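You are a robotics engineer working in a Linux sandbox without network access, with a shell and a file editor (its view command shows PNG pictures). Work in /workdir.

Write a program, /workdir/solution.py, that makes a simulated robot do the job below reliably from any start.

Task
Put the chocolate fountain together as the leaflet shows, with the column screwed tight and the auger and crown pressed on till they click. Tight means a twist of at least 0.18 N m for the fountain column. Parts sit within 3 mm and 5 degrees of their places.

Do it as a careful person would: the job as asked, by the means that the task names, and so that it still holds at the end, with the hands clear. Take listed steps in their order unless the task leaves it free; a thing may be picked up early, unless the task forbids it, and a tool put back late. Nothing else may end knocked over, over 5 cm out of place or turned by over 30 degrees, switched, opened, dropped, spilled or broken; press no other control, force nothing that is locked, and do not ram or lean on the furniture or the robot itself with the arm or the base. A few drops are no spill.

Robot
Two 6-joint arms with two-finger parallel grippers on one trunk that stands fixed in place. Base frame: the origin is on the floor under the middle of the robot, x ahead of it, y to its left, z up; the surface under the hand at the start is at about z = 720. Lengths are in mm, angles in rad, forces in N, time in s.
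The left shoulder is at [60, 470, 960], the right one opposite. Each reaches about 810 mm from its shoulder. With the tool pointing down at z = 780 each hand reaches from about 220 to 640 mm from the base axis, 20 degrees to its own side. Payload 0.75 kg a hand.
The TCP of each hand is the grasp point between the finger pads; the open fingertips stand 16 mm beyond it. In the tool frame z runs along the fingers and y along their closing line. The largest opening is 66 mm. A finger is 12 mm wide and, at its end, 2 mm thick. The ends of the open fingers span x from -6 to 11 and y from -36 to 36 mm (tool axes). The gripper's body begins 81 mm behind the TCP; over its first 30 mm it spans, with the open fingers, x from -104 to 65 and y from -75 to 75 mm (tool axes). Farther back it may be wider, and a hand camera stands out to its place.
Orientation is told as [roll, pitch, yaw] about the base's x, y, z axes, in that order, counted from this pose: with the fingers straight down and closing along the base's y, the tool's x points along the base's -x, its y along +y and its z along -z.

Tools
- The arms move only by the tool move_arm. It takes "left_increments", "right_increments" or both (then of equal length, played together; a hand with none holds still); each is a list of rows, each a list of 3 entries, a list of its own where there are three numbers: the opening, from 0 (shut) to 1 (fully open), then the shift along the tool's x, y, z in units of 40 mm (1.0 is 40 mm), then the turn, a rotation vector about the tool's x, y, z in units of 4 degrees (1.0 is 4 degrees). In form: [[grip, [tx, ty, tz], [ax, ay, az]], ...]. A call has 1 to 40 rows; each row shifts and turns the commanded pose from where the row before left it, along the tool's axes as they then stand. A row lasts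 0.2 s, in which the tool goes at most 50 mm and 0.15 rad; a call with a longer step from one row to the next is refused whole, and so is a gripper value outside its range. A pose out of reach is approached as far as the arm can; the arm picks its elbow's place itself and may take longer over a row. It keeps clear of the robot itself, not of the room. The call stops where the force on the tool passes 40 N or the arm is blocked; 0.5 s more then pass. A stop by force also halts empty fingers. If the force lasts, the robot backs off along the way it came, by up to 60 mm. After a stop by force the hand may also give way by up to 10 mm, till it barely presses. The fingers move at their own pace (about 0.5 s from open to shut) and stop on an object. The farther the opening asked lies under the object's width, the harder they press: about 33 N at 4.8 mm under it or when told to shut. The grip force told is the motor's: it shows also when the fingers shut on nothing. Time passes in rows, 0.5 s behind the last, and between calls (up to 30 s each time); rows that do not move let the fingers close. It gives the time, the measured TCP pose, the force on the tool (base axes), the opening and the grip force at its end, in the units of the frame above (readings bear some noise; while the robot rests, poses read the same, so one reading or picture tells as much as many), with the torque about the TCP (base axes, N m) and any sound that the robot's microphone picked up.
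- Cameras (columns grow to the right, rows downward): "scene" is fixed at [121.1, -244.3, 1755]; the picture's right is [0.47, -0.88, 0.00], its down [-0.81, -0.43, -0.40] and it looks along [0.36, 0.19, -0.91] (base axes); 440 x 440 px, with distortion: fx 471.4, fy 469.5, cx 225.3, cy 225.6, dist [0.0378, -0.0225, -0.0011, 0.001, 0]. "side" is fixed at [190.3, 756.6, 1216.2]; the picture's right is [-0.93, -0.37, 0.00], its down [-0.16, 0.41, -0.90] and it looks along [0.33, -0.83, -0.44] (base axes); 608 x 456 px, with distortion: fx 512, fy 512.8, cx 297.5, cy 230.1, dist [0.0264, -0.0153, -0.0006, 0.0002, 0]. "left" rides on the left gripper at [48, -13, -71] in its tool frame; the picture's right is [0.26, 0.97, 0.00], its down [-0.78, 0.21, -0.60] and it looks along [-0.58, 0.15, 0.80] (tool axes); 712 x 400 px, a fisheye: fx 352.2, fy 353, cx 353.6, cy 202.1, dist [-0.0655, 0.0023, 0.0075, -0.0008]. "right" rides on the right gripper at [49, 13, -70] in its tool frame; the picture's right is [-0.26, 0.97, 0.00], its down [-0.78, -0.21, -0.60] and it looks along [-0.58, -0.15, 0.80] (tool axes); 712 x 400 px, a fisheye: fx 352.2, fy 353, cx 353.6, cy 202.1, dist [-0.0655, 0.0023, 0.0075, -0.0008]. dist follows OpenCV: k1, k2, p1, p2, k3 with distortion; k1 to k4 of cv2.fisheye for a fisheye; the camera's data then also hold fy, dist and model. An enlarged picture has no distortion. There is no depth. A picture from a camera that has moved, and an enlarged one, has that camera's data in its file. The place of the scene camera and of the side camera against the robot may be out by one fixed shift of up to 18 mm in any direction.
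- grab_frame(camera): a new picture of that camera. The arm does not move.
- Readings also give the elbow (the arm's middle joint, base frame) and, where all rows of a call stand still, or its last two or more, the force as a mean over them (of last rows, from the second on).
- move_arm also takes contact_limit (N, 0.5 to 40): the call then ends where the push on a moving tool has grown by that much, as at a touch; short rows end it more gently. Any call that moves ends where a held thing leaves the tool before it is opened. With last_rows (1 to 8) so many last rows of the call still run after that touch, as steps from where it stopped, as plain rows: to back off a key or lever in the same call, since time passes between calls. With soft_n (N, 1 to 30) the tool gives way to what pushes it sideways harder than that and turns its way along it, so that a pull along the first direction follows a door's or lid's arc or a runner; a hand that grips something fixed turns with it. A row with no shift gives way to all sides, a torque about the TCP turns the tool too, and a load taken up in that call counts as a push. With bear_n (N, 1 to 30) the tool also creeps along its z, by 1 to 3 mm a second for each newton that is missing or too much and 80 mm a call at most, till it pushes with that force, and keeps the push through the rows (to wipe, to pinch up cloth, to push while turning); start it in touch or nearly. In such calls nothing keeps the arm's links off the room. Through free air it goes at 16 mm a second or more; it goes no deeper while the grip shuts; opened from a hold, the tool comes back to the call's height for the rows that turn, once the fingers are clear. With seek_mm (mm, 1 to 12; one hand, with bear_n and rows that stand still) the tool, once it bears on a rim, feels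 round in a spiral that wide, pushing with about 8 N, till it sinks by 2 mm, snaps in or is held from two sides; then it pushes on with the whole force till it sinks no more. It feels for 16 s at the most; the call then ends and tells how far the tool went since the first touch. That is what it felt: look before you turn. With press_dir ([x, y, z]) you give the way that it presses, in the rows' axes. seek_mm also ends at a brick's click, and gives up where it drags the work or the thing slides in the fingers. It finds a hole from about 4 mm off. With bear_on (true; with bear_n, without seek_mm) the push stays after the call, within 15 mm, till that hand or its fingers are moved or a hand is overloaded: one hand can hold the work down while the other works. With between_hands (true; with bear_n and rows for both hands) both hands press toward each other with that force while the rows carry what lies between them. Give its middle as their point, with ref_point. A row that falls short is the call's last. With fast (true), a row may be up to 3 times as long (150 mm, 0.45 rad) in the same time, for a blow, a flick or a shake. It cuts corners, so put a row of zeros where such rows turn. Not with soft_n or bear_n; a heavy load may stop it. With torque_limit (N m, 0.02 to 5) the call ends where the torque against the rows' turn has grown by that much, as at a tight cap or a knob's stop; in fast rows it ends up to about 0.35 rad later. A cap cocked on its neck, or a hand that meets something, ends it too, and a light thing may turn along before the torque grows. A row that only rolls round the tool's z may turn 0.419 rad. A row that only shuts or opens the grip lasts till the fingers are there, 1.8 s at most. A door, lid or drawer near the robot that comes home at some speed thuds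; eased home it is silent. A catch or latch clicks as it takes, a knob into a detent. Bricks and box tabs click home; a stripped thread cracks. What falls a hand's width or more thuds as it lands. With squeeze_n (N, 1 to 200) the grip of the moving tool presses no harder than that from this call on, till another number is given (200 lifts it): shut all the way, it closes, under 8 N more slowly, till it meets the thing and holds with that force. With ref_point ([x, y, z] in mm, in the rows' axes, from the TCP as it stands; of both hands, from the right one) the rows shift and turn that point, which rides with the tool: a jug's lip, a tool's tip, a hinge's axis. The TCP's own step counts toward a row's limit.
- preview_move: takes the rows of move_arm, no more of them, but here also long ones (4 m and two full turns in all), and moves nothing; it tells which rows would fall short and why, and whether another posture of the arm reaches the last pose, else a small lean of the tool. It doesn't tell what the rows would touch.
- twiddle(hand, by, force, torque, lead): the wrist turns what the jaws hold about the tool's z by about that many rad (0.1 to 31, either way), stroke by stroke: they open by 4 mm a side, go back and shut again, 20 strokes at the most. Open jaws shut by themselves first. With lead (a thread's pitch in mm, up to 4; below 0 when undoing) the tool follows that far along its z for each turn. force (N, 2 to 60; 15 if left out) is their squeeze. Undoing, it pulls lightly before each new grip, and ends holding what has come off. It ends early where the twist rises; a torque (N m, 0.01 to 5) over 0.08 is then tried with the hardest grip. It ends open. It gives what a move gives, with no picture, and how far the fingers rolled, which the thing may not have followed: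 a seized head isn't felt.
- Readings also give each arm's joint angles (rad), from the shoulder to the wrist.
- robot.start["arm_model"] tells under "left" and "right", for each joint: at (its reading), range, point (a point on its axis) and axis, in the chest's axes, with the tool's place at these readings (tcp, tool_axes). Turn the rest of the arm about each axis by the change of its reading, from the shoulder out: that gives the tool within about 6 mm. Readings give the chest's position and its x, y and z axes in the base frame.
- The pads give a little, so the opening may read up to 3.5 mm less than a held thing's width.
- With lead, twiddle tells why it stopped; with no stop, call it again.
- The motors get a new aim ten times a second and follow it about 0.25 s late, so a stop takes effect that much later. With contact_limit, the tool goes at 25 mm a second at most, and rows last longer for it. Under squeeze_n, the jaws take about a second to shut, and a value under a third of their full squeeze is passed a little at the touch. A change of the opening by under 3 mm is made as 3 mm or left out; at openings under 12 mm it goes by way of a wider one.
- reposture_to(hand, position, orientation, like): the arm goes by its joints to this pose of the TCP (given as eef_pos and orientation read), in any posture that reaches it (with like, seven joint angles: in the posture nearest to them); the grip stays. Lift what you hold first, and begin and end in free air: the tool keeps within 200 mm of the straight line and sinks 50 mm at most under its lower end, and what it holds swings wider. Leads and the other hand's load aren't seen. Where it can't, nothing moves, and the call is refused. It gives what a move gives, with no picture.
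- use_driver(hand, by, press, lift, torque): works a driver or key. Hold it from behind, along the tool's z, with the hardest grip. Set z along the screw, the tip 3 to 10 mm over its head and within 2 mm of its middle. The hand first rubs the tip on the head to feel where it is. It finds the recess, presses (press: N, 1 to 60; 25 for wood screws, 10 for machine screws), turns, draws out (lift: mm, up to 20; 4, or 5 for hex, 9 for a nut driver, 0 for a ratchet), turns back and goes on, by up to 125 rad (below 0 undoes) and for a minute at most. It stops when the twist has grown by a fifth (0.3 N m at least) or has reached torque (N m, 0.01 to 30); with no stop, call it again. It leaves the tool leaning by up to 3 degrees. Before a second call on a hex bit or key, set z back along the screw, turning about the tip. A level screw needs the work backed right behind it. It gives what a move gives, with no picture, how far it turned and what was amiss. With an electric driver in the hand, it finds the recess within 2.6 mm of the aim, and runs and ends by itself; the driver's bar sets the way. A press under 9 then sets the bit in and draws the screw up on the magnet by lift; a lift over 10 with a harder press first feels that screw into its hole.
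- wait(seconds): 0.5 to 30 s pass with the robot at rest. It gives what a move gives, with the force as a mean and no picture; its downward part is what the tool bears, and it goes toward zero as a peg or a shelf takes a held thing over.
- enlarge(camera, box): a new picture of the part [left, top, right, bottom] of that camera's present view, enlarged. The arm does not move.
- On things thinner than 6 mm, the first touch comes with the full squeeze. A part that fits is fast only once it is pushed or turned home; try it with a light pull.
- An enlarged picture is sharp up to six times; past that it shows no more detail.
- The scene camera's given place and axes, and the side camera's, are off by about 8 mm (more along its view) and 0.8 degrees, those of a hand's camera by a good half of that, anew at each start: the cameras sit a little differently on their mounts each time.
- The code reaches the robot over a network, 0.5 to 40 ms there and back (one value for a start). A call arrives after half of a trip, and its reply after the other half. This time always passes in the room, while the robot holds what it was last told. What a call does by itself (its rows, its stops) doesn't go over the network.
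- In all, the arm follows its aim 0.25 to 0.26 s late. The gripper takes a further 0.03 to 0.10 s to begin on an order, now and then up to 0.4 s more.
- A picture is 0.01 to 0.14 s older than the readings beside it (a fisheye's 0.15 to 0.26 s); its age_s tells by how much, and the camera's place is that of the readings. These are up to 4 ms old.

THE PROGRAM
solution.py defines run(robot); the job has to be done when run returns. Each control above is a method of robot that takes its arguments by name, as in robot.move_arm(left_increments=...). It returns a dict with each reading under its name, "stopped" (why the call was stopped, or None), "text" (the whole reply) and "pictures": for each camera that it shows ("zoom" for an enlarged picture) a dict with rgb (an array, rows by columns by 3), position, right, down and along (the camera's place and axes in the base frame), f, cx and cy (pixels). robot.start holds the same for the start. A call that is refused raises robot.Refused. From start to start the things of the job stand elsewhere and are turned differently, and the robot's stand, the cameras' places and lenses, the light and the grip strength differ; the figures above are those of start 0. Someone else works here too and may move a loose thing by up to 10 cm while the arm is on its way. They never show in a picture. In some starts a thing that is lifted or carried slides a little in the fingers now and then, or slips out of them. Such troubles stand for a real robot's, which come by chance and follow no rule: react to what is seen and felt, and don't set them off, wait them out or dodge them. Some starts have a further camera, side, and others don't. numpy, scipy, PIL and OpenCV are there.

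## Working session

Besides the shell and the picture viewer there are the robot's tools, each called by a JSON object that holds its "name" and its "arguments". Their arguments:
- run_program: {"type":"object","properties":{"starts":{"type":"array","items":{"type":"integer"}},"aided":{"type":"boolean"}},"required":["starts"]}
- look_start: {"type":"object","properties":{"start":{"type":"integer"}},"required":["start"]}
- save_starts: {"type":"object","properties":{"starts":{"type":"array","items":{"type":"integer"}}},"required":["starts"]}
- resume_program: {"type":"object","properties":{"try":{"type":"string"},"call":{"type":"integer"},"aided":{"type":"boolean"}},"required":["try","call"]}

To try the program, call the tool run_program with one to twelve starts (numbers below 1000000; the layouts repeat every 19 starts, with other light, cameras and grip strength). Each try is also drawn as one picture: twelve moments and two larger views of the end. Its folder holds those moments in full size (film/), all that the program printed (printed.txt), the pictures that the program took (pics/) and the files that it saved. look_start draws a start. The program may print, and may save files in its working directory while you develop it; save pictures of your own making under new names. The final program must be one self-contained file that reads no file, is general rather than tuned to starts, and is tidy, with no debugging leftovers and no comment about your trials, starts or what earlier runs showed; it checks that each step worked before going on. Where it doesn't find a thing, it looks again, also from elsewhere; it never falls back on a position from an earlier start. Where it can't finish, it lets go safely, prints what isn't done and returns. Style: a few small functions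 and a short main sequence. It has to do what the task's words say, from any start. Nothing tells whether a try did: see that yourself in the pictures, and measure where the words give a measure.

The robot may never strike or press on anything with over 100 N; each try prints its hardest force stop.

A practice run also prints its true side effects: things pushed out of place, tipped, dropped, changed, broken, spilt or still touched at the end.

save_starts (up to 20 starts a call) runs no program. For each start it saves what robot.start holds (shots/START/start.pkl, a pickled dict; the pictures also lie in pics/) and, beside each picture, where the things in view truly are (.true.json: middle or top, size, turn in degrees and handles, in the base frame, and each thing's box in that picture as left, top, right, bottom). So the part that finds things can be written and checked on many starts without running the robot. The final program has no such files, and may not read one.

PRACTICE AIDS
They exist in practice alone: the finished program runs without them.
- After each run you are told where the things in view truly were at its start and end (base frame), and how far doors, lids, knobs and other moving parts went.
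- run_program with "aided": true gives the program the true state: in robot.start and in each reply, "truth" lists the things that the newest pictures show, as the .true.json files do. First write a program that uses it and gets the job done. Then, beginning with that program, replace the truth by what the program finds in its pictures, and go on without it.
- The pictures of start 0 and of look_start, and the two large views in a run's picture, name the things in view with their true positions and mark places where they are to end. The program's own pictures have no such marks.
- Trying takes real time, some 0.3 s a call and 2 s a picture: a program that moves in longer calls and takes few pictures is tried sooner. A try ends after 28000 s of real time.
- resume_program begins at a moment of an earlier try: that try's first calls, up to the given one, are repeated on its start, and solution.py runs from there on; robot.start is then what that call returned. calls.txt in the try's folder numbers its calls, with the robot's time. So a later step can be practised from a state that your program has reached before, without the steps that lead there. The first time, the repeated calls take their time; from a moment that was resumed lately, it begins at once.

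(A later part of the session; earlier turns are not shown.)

```bash
cd /workdir && cat src/p1_geometry.py src/p2_vision.py
```

```text
"""Assemble the chocolate fountain: basin, auger, column, three tiers and crown, in that order.

The parts are found by fitting their outlines to the scene camera's pictures. Each arm is then
calibrated against them with its hand camera, which also guides every grasp and every fit.
Lengths are in mm, angles in rad, and poses are 4 x 4 matrices (or stacks of them).
"""
from collections import namedtuple
from contextlib import suppress
from copy import copy

import cv2
import numpy as np
from numpy.linalg import inv, norm
from scipy.linalg import block_diag
from scipy.spatial import cKDTree
from scipy.spatial.transform import Rotation

TABLE = 720.0
DEG = np.pi / 180


class Mishap(Exception):
    """A step did not go as planned; it may be tried again after a fresh look."""


# ---------------------------------------------------------------- geometry

def twist(x):
    """The pose made of the shift x[:3] and the rotation vector x[3:]."""
    x = np.asarray(x, float)
    pose = np.zeros(x.shape[:-1] + (4, 4))
    turns = Rotation.from_rotvec(x[..., 3:].reshape(-1, 3)).as_matrix()
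    pose[..., :3, :3] = turns.reshape(x.shape[:-1] + (3, 3))
    pose[..., :3, 3] = x[..., :3]
    pose[..., 3, 3] = 1
    return pose


def untwist(pose):
    return np.r_[pose[:3, 3], Rotation.from_matrix(pose[:3, :3]).as_rotvec()]


def vector(*parts):
    return np.stack(np.broadcast_arrays(*parts), -1).astype(float)


def shift(x=0, y=0, z=0):
    return twist(vector(x, y, z, 0, 0, 0))


def turn(x=0, y=0, z=0):
    return twist(vector(0, 0, 0, x, y, z))


def apply(pose, points):
    return points @ np.swapaxes(pose[..., :3, :3], -1, -2) + pose[..., None, :3, 3]


def nudged(pose, x, pivot):
    """The pose moved by the twist x about a pivot."""
    return shift(*pivot) @ twist(x) @ (inv(shift(*pivot)) @ pose)


def lean(pose):
    """The angle between a pose's z axis and the vertical."""
    return np.arccos(np.clip(pose[..., 2, 2], -1, 1))


def unit(v):
    return v / (norm(v, axis=-1, keepdims=True) + 1e-12)


def around(count):
    return np.arange(count) * 2 * np.pi / count


def circle(radius, height, angles):
    return vector(radius * np.cos(angles), radius * np.sin(angles), height)


def segment(a, b, count):
    """Points and tangents along a straight edge."""
    a, b = np.asarray(a, float), np.asarray(b, float)
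    return a + np.linspace(.1, .9, count)[:, None] * (b - a), np.tile(unit(b - a), (count, 1))


def joined(edges):
    return tuple(np.vstack(part) for part in zip(*edges))


# ---------------------------------------------------------------- shapes

class Shape:
    """A turned part. Its section is a list of (radius, height, marks): 'o' marks a corner that
    shows as a circle; '|', 'p' and 'd' the start of a face whose contour shows, that is pale, or dark.
    Its play is how far it may well sit off the fountain's axis."""

    def __init__(self, section, play=0):
        self.section, self.play = section, play
        self.corners = np.array([corner[:2] for corner in section], float)
        self.radius, self.height = self.corners.max(0)
        middles = (self.corners + np.roll(self.corners, -1, 0)) / 2
        self.skin = [(tone, circle(*middle, around(12))) for middle, corner in zip(middles, section)
                     for tone in ('pale', 'dark') if tone[0] in corner[2]]

    def middle(self, pose):
        return pose[..., :3, 3] + pose[..., :3, 2] * self.height / 2

    def spun(self, pose, change, angle):
        """The pose after a change; the angle about its own axis makes no difference."""
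        return change @ pose

    def hides(self, points, eye):
        """Which points this part hides from the eye (both in its own frame)."""
        radius, height = self.corners.T
        rise = np.roll(height, -1) - height
        rise[rise == 0] = .02
        slope = (np.roll(radius, -1) - radius) / rise
        ray, length = unit(eye - points), norm(eye - points, axis=1, keepdims=True)
        start, growth = radius + slope * (points[:, 2:] - height), slope * ray[:, 2:]
        a = (ray[:, :2] ** 2).sum(1, keepdims=True) - growth ** 2
        b = (points[:, :2] * ray[:, :2]).sum(1, keepdims=True) - start * growth
        c = (points[:, :2] ** 2).sum(1, keepdims=True) - start ** 2
        with np.errstate(all='ignore'):
            hit = (-b + np.multiply.outer([1, -1], np.sqrt(b * b - a * c))) / a
            share = (points[:, 2:] + hit * ray[:, 2:] - height) / rise
        return ((hit > .7) & (hit < length) & (share >= 0) & (share <= 1)).any((0, 2))

    def outline(self, eye):
        """Points and tangents of the edges that show from the eye."""
        edges = []
        for (r, z, marks), (r2, z2) in zip(self.section, np.roll(self.corners, -1, 0)):
            if 'o' in marks:
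                angles = around(int(np.clip(2.5 * r, 10, 200)))
                edges.append((circle(r, z, angles), circle(1, 0, angles + np.pi / 2)))
            if '|' in marks:
                graze = (r + (r2 - r) / (z2 - z) * (eye[2] - z)) / (norm(eye[:2]) + 1e-9)
                for side in (1, -1) if abs(graze) < 1 else ():
                    angle = np.arctan2(eye[1], eye[0]) + side * np.arccos(graze)
                    edges.append(segment(circle(r, z, angle), circle(r2, z2, angle),
                                         2 + int(abs(z2 - z) / 2)))
        points, tangents = joined(edges)
        seen = ~self.hides(points, eye)
        return points[seen], tangents[seen]


class Auger(Shape):
    """A rod that shows its socket, its tip and the edges of its spiral."""
    PITCH, FLIGHT, SOCKET, SPIRAL_END = 12.5, 2.0, 19.0, 104.2

    def spun(self, pose, change, angle):
        """The pose after a change, spun so that only the angle, and no shift along it, moves the spiral."""
        along = (inv(pose) @ change @ pose)[..., 2, 3]
        return change @ pose @ turn(z=angle + 2 * np.pi * along / self.PITCH)

    def outline(self, eye):
        points, tangents = super().outline(eye)
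        ends = (points[:, 2] < self.SOCKET) | (points[:, 2] > self.SPIRAL_END)
        edges = [(points[ends], tangents[ends])] * 2
        facing = np.arctan2(eye[1], eye[0])
        front = facing + np.linspace(-1.3, 1.3, 20)
        edges.append((circle(self.radius, self.SOCKET, front), circle(1, 0, front + np.pi / 2)))
        heights = np.arange(self.SOCKET + 2, self.SPIRAL_END, .7)
        angles = 2 * np.pi * heights / self.PITCH
        near = (np.cos(angles - facing) > -.1) | (heights > self.SPIRAL_END - self.PITCH)
        along = unit(circle(self.radius, self.PITCH / 2 / np.pi, angles[near] + np.pi / 2))
        for face in (0, self.FLIGHT):
            edges.append((circle(self.radius, heights[near] + face, angles[near]), along))
        return joined(edges)


class Peg(Shape):
    """The drying peg's square block; its tone is that of the auger which stands on it."""
    HALF, TOP = 30.0, 14.0

    def __init__(self):
        super().__init__([(0, 0, ''), (40, 0, ''), (40, 13, ''), (4, 13, ''), (4, 27, ''), (0, 27, '')])
        self.skin = [('pale', circle(3, height, around(12))) for height in (35, 70, 110)]

    def outline(self, eye):
        corners = circle(self.HALF * 2 ** .5, self.TOP, around(4) + np.pi / 4)
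        return joined(segment(a, b, 25) for a, b in zip(corners, np.roll(corners, 1, 0)))


class Fingers:
    """The two fingers as the hand camera sees them, in the tool frame."""

    def __init__(self, opening):
        self.half = opening / 2 - .15

    def corners(self, side, back):
        """A finger's far inner and near outer corner, so far back from its tip."""
        return ([-1.87 - .356 * back, side * (self.half + .099 * back), 16 - back],
                [7.87 + .199 * back, side * (self.half + 2.15 + .443 * back), 16 - back])

    def outline(self, eye):
        edges = []
        for side in (1, -1):
            tip, root = self.corners(side, 0), self.corners(side, 30)
            edges += [segment(tip[0], [7.87, side * self.half, 16], 14),
                      segment(tip[0], root[0], 25), segment(tip[1], root[1], 25)]
        return joined(edges)

    def hulls(self):
        """The corners of each finger's blade and knuckle."""
        for side in (1, -1):
            knuckle = [[32, side * (self.half + wide), z] for wide in (4, 22) for z in (-47, -60)]
            yield np.array([*self.corners(side, 0), *self.corners(side, 95)])
            yield np.array([*self.corners(side, 42), *self.corners(side, 95), *knuckle])


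def tier(rim, bore):
    return Shape([(rim - 2, 0, ''), (rim, 0, ''), (rim, 2, 'o|p'), (bore + 4, 18, 'o|'),
                  (bore + 4, 31, 'o'), (bore, 31, 'o'), (bore + .2, 13.8, 'o')], play=.5)


SHAPES = {
    'base': Shape([
        (0, 0, ''), (74, 0, ''), (73.4, 8, '|'), (67.2, 53, 'd'), (63, 57.5, ''), (60, 57.5, ''),
        (60, 60, 'op'), (13.8, 60, 'o|'), (13.8, 74, ''), (12.4, 76, 'o'), (3.9, 76, '|'),
        (3.9, 87, ''), (2, 90, 'o'), (0, 90, '')]),
    'basin': Shape([
        (14.6, 0, 'o'), (67, 0, 'o|'), (84, 35.8, 'o'), (81, 35.8, 'p'), (65, 3.6, 'p'),
        (14.6, 3.6, 'o')], play=.7),
    'peg': Peg(),
    'auger': Auger([
        (4.3, 0, ''), (10.4, 0, 'o|'), (10.5, 104, ''), (4, 104, '|p'), (4, 109, '|'), (2, 112, 'o'),
        (0, 112, 'p'), (0, 60, 'p'), (0, 15, 'p'), (4.3, 15, '')]),
    'column': Shape([
        (18, 0, 'o'), (23.8, .5, 'o|'), (24, 47.8, 'o'), (21, 48, '|'), (21, 75.9, 'o'), (18, 76, '|'),
        (18, 102, 'o'), (15, 102, '|'), (14.9, 132, 'o'), (11.8, 132, 'od'), (12, 90, 'd'), (12, 50, 'd'),
        (14, 5, '')]),
    'large tier': tier(61, 21.5),
    'middle tier': tier(49, 18.5),
    'small tier': tier(38, 15.5),
    'crown': Shape([
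        (15.5, 0, ''), (18.6, 0, 'o|'), (18.6, 10, '|d'), (25.4, 16, 'o|'), (25.4, 24.1, 'o'),
        (22.7, 24.1, 'od'), (12.1, 9.4, 'o'), (12.1, 8, ''), (15.5, 8, '')]),
}
# ---------------------------------------------------------------- pictures

def camera_pose(data):
    pose = shift(*data['position'])
    axes = np.column_stack([data['right'], data['down'], data['along']])
    pose[:3, :3] = Rotation.from_matrix(axes).as_matrix()
    return pose


def sample(image, pixels):
    """The image's values at a 2-D array of pixel places; zero outside it."""
    return cv2.remap(image, np.float32(pixels), None, cv2.INTER_LINEAR)


class Picture:
    """An enlarged, undistorted picture of some points, taken by the named camera from its pose."""

    def __init__(self, robot, name, camera, points):
        self.camera, self.view = camera, inv(camera)
        box = self.box(robot.start['pictures'][name], apply(self.view, points))
        self.load(robot.enlarge(camera=name, box=box)['pictures']['zoom'])

    @staticmethod
    def box(lens, points):
        flat = points[:, :2] / np.maximum(points[:, 2:], 1)
        flat = np.clip([flat.min(0), flat.max(0)], -1.25, 1.25)
        if lens['model'] == 'fisheye':
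            angle = np.arctan(norm(abs(flat).max(0)))
            flat *= angle * np.polyval([*lens['dist'][::-1], 1], angle ** 2) / np.tan(angle)
        size = np.array(lens['rgb'].shape[1::-1])
        low, high = flat * lens['f'] + [lens['cx'], lens['cy']]
        low = np.clip(low, 0, size - 40)
        return [int(v) for v in (*low, *np.clip(high, low + 40, size))]

    def load(self, data):
        self.rgb, self.focal, self.centre = data['rgb'], data['f'], np.array([data['cx'], data['cy']])
        self.lab = cv2.GaussianBlur(cv2.cvtColor(np.float32(self.rgb / 255), cv2.COLOR_RGB2Lab), (0, 0), 1)
        self.open = np.ones(self.rgb.shape[:2], np.float32)
        gx, gy = cv2.Sobel(self.lab, -1, 1, 0) / 8, cv2.Sobel(self.lab, -1, 0, 1) / 8
        xx, xy, yy = (gx * gx).sum(2), (gx * gy).sum(2), (gy * gy).sum(2)
        self.faint = max(.5, 2.2 * np.sqrt(np.percentile(xx + yy, 40)))
        self.grain = np.dstack([xx - yy, 2 * xy]) / np.float32(xx + yy + 4 * self.faint ** 2)[..., None]
        r, g, b = np.moveaxis(cv2.GaussianBlur(np.float32(self.rgb), (0, 0), .7), 2, 0)
        table = (g > .68 * r) & (b < .75 * g) & (r > 100)
        self.light = np.median(np.r_[g[table], [170] * 999])
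        self.tones = {'pale': np.float32((b > .6 * r) & (g > .78 * r) & (g > .55 * self.light)),
                      'dark': np.float32((g < .75 * self.light) & (r > g) & (r > b)), 'table': np.float32(table)}

    def project(self, points):
        return points[..., :2] / np.maximum(points[..., 2:], 1) * self.focal + self.centre

    def cover(self, points):
        """Leave out what lies behind the convex body with these corners."""
        hull = cv2.convexHull(np.int32(self.project(points)))
        cv2.fillConvexPoly(self.open, hull, 0)
        cv2.polylines(self.open, [hull], True, 0, 9)

    def likeness(self, shape, poses):
        """For each pose, the share of a part's skin at which the picture has the right tone."""
        return np.mean([sample(self.tones[tone], self.project(apply(poses, points)))
                        for tone, points in shape.skin], axis=(0, 2))

    def edges(self, pose, points, tangents):
        """Where outline points fall in the picture, and their normals there."""
        pixels = self.project(apply(pose, points))
        ahead = self.project(apply(pose, points + .1 * tangents)) - pixels
        return pixels, unit(ahead)[..., ::-1] * [1, -1]

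    def smoothed(self, blur):
        return cv2.GaussianBlur(self.grain * self.open[..., None], (0, 0), blur)

    def agreement(self, grain, poses, points, tangents):
        """For each pose and point, how well the picture's edges run along the outline."""
        pixels, normals = self.edges(poses, points, tangents)
        nx, ny = np.moveaxis(normals, -1, 0)
        return (sample(grain, pixels) * vector(nx * nx - ny * ny, 2 * nx * ny)).sum(-1)

    def scores(self, shape, poses):
        """How well a part matches at each of some poses that lie close together: by its tone,
        by its outline, and by another tone on both sides of it."""
        scores = self.likeness(shape, poses)
        scores[scores < .5] = 0
        poses = poses[scores > 0]
        if len(poses):
            eye = inv(poses[len(poses) // 2])[:3, 3]
            points, tangents = shape.outline(eye)
            stride, angle = 1 + len(points) // 90, np.arctan2(eye[1], eye[0])
            beside = np.vstack([circle(shape.radius + 7, np.linspace(0, shape.height, 4), angle + side)
                                for side in (-np.pi / 2, np.pi / 2)])
            same = sample(self.tones[shape.skin[-1][0]], self.project(apply(poses, beside))).mean(1)
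            scores[scores > 0] *= (1 - .6 * same) * self.agreement(
                self.grain, poses, points[::stride], tangents[::stride]).mean(1)
        return scores

    def nearest_edges(self, pixels, normals, reach):
        """How far along each normal the likeliest edge lies, and whether there is one."""
        steps = np.arange(-2 * reach - .75, 2 * reach + .8, .125)
        rays = pixels[:, None] + steps[:, None] * normals[:, None]
        aside = normals[:, None, ::-1] * [2, -2]
        values = sum(sample(self.lab, rays + k * aside) for k in (-1, 0, 1)) / 3
        slope, steps = norm(values[:, 12:] - values[:, :-12], axis=2) / 1.5, steps[7:-7]
        peaks = slope[:, 1:-1] * ((slope[:, 1:-1] >= slope[:, 2:]) & (slope[:, 1:-1] > slope[:, :-2])
                                  & (slope[:, 1:-1] > self.faint))
        worth = np.sqrt(peaks) * np.exp(-(steps / reach) ** 2 / 2)
        return steps[worth.argmax(1)], worth.max(1) > 0


def outlines(things, others=()):
    """The outline of each (shape, pose in the camera's frame), less what the rest hide."""
    result = []
    for shape, pose in things:
        points, tangents = shape.outline(inv(pose)[:3, 3])
        seen = np.ones(len(points), bool)
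        for other, place in (*things, *others):
            if other is not shape:
                seen &= ~other.hides(apply(inv(place) @ pose, points), inv(place)[:3, 3])
        result.append((points[seen], tangents[seen]))
    return result


def search(picture, scene, count, others):
    """Rough fits, best first: a cloud of guesses is bred toward those that match the edges."""
    random = np.random.default_rng(0)
    guesses = random.normal(size=(3000, count)) * random.uniform(.2, 1.4, (3000, 1))
    best = np.zeros((1, count))
    for blur in (7, 5, 3.5, 2.5, 1.7, 1.2):
        grain, score = picture.smoothed(blur), 0
        edges = outlines(scene(best[0]), others)
        stride = 1 + sum(len(points) for points, _ in edges) // 250
        for (_, poses), (points, tangents) in zip(scene(guesses), edges):
            if len(points):
                score += picture.agreement(grain, poses, points[::stride], tangents[::stride]).sum(1)
        best = guesses[np.argsort((guesses ** 2).sum(1) / blur / 2 - score)[:30]]
        pairs = best[random.integers(30, size=(3, 800))]
        guesses = np.vstack([best, pairs[0] + (pairs[1] - pairs[2]) * random.uniform(0, .7, (800, 1))
                             + random.normal(size=(800, count)) * .01 * blur])
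    return best


def refine(picture, scene, x, others):
    """Gauss-Newton on the distances from the outlines to the picture's edges, which are
    counted in pixels or, where those are finer, in quarter millimetres."""
    prior = np.eye(len(x))
    for reach in (4, 3, 2, 2, 1.3, 1.3, 1):
        slopes, gaps, shown = [np.zeros((0, len(x)))], [np.zeros(0)], 0
        for (_, poses), edge in zip(scene(x + np.vstack([0 * x, 1e-3 * prior])), outlines(scene(x), others)):
            if len(edge[0]):
                pixels, normals = picture.edges(poses, *edge)
                grain = np.clip(.25 * picture.focal / apply(poses[0], edge[0])[:, 2:], 1, 4)
                gap, found = picture.nearest_edges(pixels[0], normals[0] * grain, reach)
                visible = sample(picture.open, pixels[:1])[0] > .99
                slopes.append(((pixels[1:] - pixels[0]) * normals[0] / grain).sum(2).T[found & visible] / 1e-3)
                gaps.append(gap[found & visible])
                shown += visible.sum()
        slopes, gaps, step = np.vstack(slopes), np.concatenate(gaps), 0 * x
        for _ in range(5):
            weighted = slopes.T / (1 + ((gaps - slopes @ step) / (.5 * reach)) ** 2) / 2 ** 2
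            spread = inv(weighted @ slopes + prior)
            step = spread @ (weighted @ gaps - x)
        x = x + step
    return x, spread, (abs(gaps - slopes @ step) < 1).sum() / max(shown, 50)


def fit(picture, scene, mean, covariance, others=()):
    """Fit the numbers x for which scene(x), a list of (shape, pose in the camera's frame), matches
    the picture. Gives x, its covariance and the share of the visible outline that was matched."""
    root = np.linalg.cholesky(covariance)

    def whitened(x):
        return scene(mean + x @ root.T)

    starts = [0 * mean, *search(picture, whitened, len(mean), others)[[0, 12]]]
    x, spread, match = max((refine(picture, whitened, x, others) for x in starts),
                           key=lambda result: result[2] - .004 * result[0] @ result[0])
    return mean + root @ x, root @ spread @ root.T, match


def fit_parts(picture, parts, pivot, doubts, others=()):
    """How a group of (shape, pose) has to move to match the picture, and how well it then does.
    The doubts are twists about the pivot by which it may well be out, one a row."""
    loose = [shape for shape, _ in parts[1:] if shape.play]

    def scene(x):
        change = nudged(np.eye(4), x[..., :6], pivot)
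        aside = {shape: shift(x[..., 7 + 2 * k], x[..., 8 + 2 * k]) for k, shape in enumerate(loose)}
        return [(shape, picture.view @ shape.spun(pose @ aside.get(shape, np.eye(4)), change, x[..., 6]))
                for shape, pose in parts]

    covariance = block_diag(doubts.T @ doubts, 2.5 ** 2, *(np.eye(2) * shape.play ** 2 for shape in loose))
    x, _, match = fit(picture, scene, np.zeros(len(covariance)), covariance,
                      [(shape, picture.view @ pose) for shape, pose in others])
    return nudged(np.eye(4), x[:6], pivot), match


def cage(shape, pose, margin):
    """Points that enclose a part with a margin."""
    return apply(pose, np.vstack([circle(shape.radius + margin, z, around(12))
                                  for z in (-margin / 2, shape.height + margin / 2)]))
```

```bash
cd /workdir && cat src/p3_arm.py
```

```text
# ---------------------------------------------------------------- the arms

UPPER_ARM, FOREARM, HAND, CRANK = 305.86, 300.0, 199.75, .196
TOOL_DOWN = turn(y=np.pi)
FULL_OPENING = 66.0
FINGER_BALLS = [(0, 1, 14, 2.5), (6, 1, 14, 2.5), (3, 3, 7, 6), (2, 6, -2, 9), (-6, 10, -16, 11), (10, 10, -16, 11),
                (-15, 18, -38, 15), (16, 18, -38, 15), (0, 18, -62, 16)]
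HAND_BALLS = [(0, -56, -92, 26), (0, -20, -98, 22), (0, 20, -98, 22), (0, 56, -92, 26), (52, 13, -77, 17),
              (-92, 0, -122, 29), (-55, 0, -132, 20), (0, 0, -130, 36), (0, 0, -170, 36)]
TRUNK_EDGE = (135, 855)          # x and z of the upper front edge of the robot's trunk
STIFFNESS = np.array([250, 250, 280, 80, 150, 10]) * 1e3          # N mm per rad
# How far the arm's foot (3 shifts, 2 tilts), its 6 joint zeros and its camera's mount may be out.
ARM_DOUBT = np.r_[14, 14, 3, np.array([.5, .5, 1.5, .6, .8, 3, 2, 3]) * DEG, 5, 4, 8, [.4 * DEG] * 3]


def links(q):
    """Elbow, wrist and tool pose, from the shoulder, for the joint angles q."""
    waist, shoulder, elbow, roll, bend, spin = np.moveaxis(np.asarray(q, float), -1, 0)
    at_elbow = turn(z=waist) @ turn(y=shoulder + CRANK) @ shift(z=UPPER_ARM)
    at_wrist = at_elbow @ turn(y=elbow - CRANK) @ shift(z=FOREARM)
    tool = at_wrist @ turn(z=roll) @ turn(y=bend) @ turn(z=spin) @ shift(z=HAND)
    return at_elbow[..., :3, 3], at_wrist[..., :3, 3], tool


def joint_angles(tool):
    """The inverse of links(); a pose out of reach gives the stretched arm."""
    x, y, z = np.moveaxis(tool[..., :3, 3] - HAND * tool[..., :3, 2], -1, 0)
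    fold = np.arccos(np.clip((x * x + y * y + z * z - UPPER_ARM ** 2 - FOREARM ** 2)
                             / (2 * UPPER_ARM * FOREARM), -1, 1))
    waist = np.arctan2(y, x)
    upper = np.arctan2(np.hypot(x, y), z) - np.arctan2(FOREARM * np.sin(fold), UPPER_ARM + FOREARM * np.cos(fold))
    m = turn(y=-upper - fold) @ turn(z=-waist) @ tool
    return vector(waist, upper - CRANK, fold + CRANK, np.arctan2(m[..., 1, 2], m[..., 0, 2]),
                  lean(m), np.arctan2(m[..., 2, 1], -m[..., 2, 0]))


def strain(q):
    """How awkward a posture is: near 0 at ease, infinite at a joint's limit or a singularity."""
    low, high = [-1.7, -1.2, .42, -2.2, .2, -2.85], [1.7, 1.21, 2.85, 2.2, 2.1, 2.85]
    room = np.minimum(q - low, high - q) / [.2, .15, .4, 1.2, .4, .6]
    cost = (np.clip(1 - room, 0, None) ** 2).sum(-1) + .1 * q[..., 3] ** 2 + .03 * q[..., 5] ** 2
    return np.where((room > 0).all(-1), cost, np.inf)


def jacobian(q, point=(0, 0, 0)):
    """How a point of the tool moves with each joint, as 6 rows."""
    places = apply(links(q + 1e-4 * np.eye(7, 6))[2], np.array([point], float))[:, 0]
    return (places[:6] - places[6]) / 1e-4


def wind_up(q, force, point=(0, 0, 0)):
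    """By how much the joints' commands have to lead for a point of the tool to press down with this force."""
    return jacobian(q, point) @ [0, 0, -force] / STIFFNESS


def play_limits(q):
    """How far each joint rests past its command after turning forward, and after turning back."""
    reach = abs(jacobian(q)[1, 2]) / 1e3
    return (np.array([-3, 8 * reach, -2, -3, -4, -3]) / 1e3,
            np.array([3, 48 * reach, 15, 3, 6, 3]) / 1e3)


def between(a, b, pace):
    """Postures from a to b, a left out, in which the tool goes at most pace mm at a time."""
    tools = links(np.linspace(a, b, 21))[2]
    steps = inv(tools[:-1]) @ tools[1:]
    longest = max(norm(steps[:, :3, 3], axis=1).max(),
                  300 * Rotation.from_matrix(steps[:, :3, :3]).magnitude().max())
    return list(np.linspace(a, b, 2 + int(20 * longest / pace))[1:])


class Arm:
    """One arm: its calibrated model, and moves that allow for its soft, sticky joints."""

    def __init__(self, robot, name):
        self.robot, self.name, self.reading = robot, name, robot.start
        self.side = 1 if name == 'right' else -1
        self.shoulder = shift(*np.add(robot.start['chest position'], robot.start['arm_model'][name]['point'][1]))
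        self.mount = inv(self.read_pose()) @ camera_pose(robot.start['pictures'][name])
        self.error, self.doubt, self.calibrated = 0 * ARM_DOUBT, np.diag(ARM_DOUBT ** 2), False
        self.grip, self.clicked = 1.0, False
        self.load, self.held = None, None        # the name of the part in the hand, and its pose in the tool frame
        self.rest = np.array([-1.2 * self.side, -.4, 1.8, 0, 1.6, 0])
        self.restart(np.zeros(6))

    def read_pose(self):
        pose = shift(*self.reading[self.name + '_eef_pos'])
        pose[:3, :3] = Rotation.from_euler('xyz', self.reading[self.name + '_orientation']).as_matrix()
        return pose @ TOOL_DOWN

    @property
    def q(self):
        """The joint readings, worked out from the tool's pose, which is told more finely."""
        return joint_angles(inv(self.shoulder) @ self.read_pose())

    @property
    def opening(self):
        return self.reading[self.name + '_opening']

    @property
    def resistance(self):
        """The torque (N m) against turning clockwise, from the motors' reading and the last joint's wind-up."""
        share, sprung = -self.tool()[2, 2], (self.commanded - self.q)[5] * STIFFNESS[5] / 1e3
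        return (self.reading[self.name + '_moment'][2] + share * sprung) / (1 + share ** 2)

    @property
    def load_pose(self):
        return self.tool() @ self.held

    def foot(self, error):
        return self.shoulder @ twist(error[..., :6] * [1, 1, 1, 1, 1, 0])

    def tool(self, q=None, error=None):
        """Where the tool truly is, now or at the joint readings q."""
        q, error = self.q if q is None else q, self.error if error is None else error
        return self.foot(error) @ links(q + error[..., 5:11])[2]

    def eye(self, error=None):
        """The hand camera's true pose in the tool frame."""
        return twist((self.error if error is None else error)[..., 11:17]) @ self.mount

    @property
    def camera(self):
        return self.tool() @ self.eye()

    def solve(self, tool):
        """The joint readings at which the tool truly has this pose."""
        return joint_angles(inv(self.foot(self.error)) @ tool) - self.error[5:11]

    def restart(self, lag):
        """Take up from a command that the joints are past by this lag."""
        self.command, self.aim = self.shoulder @ links(self.q - lag)[2], self.q
        self.lag, self.trim, self.push = lag, np.zeros(6), 0

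    @property
    def commanded(self):
        return joint_angles(inv(self.shoulder) @ self.command)

    def take_stock(self):
        """Count further moves from where the joints have come to rest."""
        self.aim, self.trim = self.q, self.commanded + self.lag - self.q

    def call(self, control, **arguments):
        try:
            self.reading = getattr(self.robot, control)(**arguments)
        except self.robot.Refused as refusal:
            raise Mishap(str(refusal)) from refusal
        self.clicked |= any(sound in (self.reading.get('heard') or '') for sound in ('snap', 'click'))
        return self.reading

    def send(self, postures, **options):
        """Command these postures, one a row."""
        rows, fell_short = [], False
        for pose in self.shoulder @ links(postures)[2]:
            x = untwist(inv(self.command) @ pose)
            x /= max(1, norm(x[:3]) / 49, norm(x[3:]) / .148)
            rows.append([self.grip, (x[:3] / 40).tolist(), (x[3:] / (4 * DEG)).tolist()])
            self.command = self.command @ twist(x)
        for first in range(0, len(rows), 40):
            self.call('move_arm', **{self.name + '_increments': rows[first:first + 40]}, **options)
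            if self.reading['stopped']:
                self.restart(np.zeros(6))
                raise Mishap(self.reading['stopped'])
            fell_short |= 'out of reach' in self.reading['text']
        if fell_short:
            self.restart(self.lag)

    def follow(self, waypoints, pace=30, **options):
        """Go through these postures, leading each joint by its play."""
        commands = []
        for waypoint in waypoints:
            for q in between(self.aim, waypoint, pace):
                self.lag = np.clip(self.lag - 12 * (q - self.aim), *play_limits(q))
                self.aim = q
                commands.append(q - self.lag + self.trim + wind_up(q, self.push))
        self.send(commands + commands[-1:], **options)

    def glide(self, tool, pace=10):
        """Take the tool straight to this pose."""
        start = self.tool(self.aim)
        step = inv(start) @ tool
        shares = np.linspace(0, 1, 2 + int(norm(step[:3, 3]) / 15))[1:]
        self.follow(self.solve(start @ twist(np.outer(shares, untwist(step)))), pace)

    def nudge(self, step):
        """Shift the command by a small step."""
        self.send([joint_angles(inv(self.shoulder) @ shift(*step) @ self.command)])

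    def outward(self, place):
        return unit((place - self.shoulder[:3, 3]) * [1, 1, 0])

    def sink(self, goal, slack):
        """Lower the held part to the goal in short steps, steering it back when it strays by more
        than the slack, till it is there or is held up. Gives how far it stays above the goal.
        It is hardly steered outward, since the elbow sticks when it has to turn back."""
        outward, heights = self.outward(goal), [np.inf] * 12
        axes = np.array([outward, np.cross([0, 0, 1], outward), [0, 0, 1]])
        while True:
            off, trail = axes @ (self.load_pose[:3, 3] - goal), axes @ (self.read_pose() - self.command)[:3, 3]
            borne = self.reading[self.name + '_ft_force'][2]
            held_up = borne > 15 or heights[-5 if borne > 7 else -12] - off[2] < 2
            if off[2] < 0 or held_up:
                break
            heights.append(off[2])
            along, aside, _ = .7 * (np.clip(off, -slack, slack) - off)
            if abs(aside) > .25:
                aside += np.sign(aside) * np.clip(.8 + np.sign(aside) * trail[1], 0, 2)
            self.nudge([np.clip(along, -2, .4), np.clip(aside, -3, 3), -2] @ axes)
        if held_up:
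            self.nudge([0, 0, 6])
        self.take_stock()
        return off[2]

    def bear(self, force, point=(0, 0, 0)):
        """Make a point of the tool press down with this force, slowly."""
        more, self.push = force - self.push, force
        ramp = np.r_[np.linspace(0, 1, 2 + int(abs(more) / 3))[1:], 1]
        self.send(self.commanded + np.outer(ramp, wind_up(self.q, more, point)))

    def close_in(self, tool):
        """Bring the open hand along itself to this pose, taking out its miss on the way."""
        for short, pace in ((30, 8), (14, 4), (0, 4)):
            self.take_stock()
            self.glide(tool @ shift(z=-short), pace)

    def set_opening(self, width, **options):
        self.grip = float(np.clip(width / FULL_OPENING, 0, 1))
        self.call('move_arm', **{self.name + '_increments': [[self.grip, [0, 0, 0], [0, 0, 0]]] * 3}, **options)

    def picture(self, points):
        """A picture of these points with the arm at rest; the fingers are left out."""
        self.call('wait', seconds=.5)
        picture = Picture(self.robot, self.name, self.camera, points)
        self.cover_fingers(picture)
        return picture

    def cover_fingers(self, picture):
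        for hull in Fingers(self.opening).hulls():
            picture.cover(apply(inv(self.eye()), hull))

    def limbs(self):
        """Corners that enclose the upper arm, the forearm, and each ball of the hand."""
        joints = apply(self.foot(self.error), np.array([(0, 0, 0), *links(self.q)[:2]]))
        for centres, radius in ((joints[:2], 50), (joints[1:], 42), *zip(*self.bulk(self.q, self.opening))):
            yield (centres[..., None, :] + circle(radius, 0, around(8))).reshape(-1, 3)

    def bulk(self, q, opening):
        """Centres and radii of balls that stand for the forearm and hand at the postures q."""
        balls = np.array([(x, side * y, z, r, side) for side in (1, -1) for x, y, z, r in FINGER_BALLS]
                         + [(x, self.side * y, z, r, 0) for x, y, z, r in HAND_BALLS], float)
        centres = balls[:, :3] + np.multiply.outer(opening / 2, vector(0, balls[:, 4], 0))
        elbow, wrist, tool = links(q + self.error[5:11])
        forearm = np.stack([wrist + share * (elbow - wrist) for share in (0, .15, .3, .5)], -2)
        centres = np.concatenate([apply(tool, centres), forearm], -2)
        return apply(self.foot(self.error), centres), np.r_[balls[:, 3], 38, 38, 38, 32]

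    def trunk_room(self, centres, radii):
        """How much nearer to its trunk the robot would let these balls come."""
        beyond = np.clip((centres - self.error[:3])[..., ::2] - TRUNK_EDGE, 0, None)
        return (norm(beyond, axis=-1) - radii).min(-1) - 35
```

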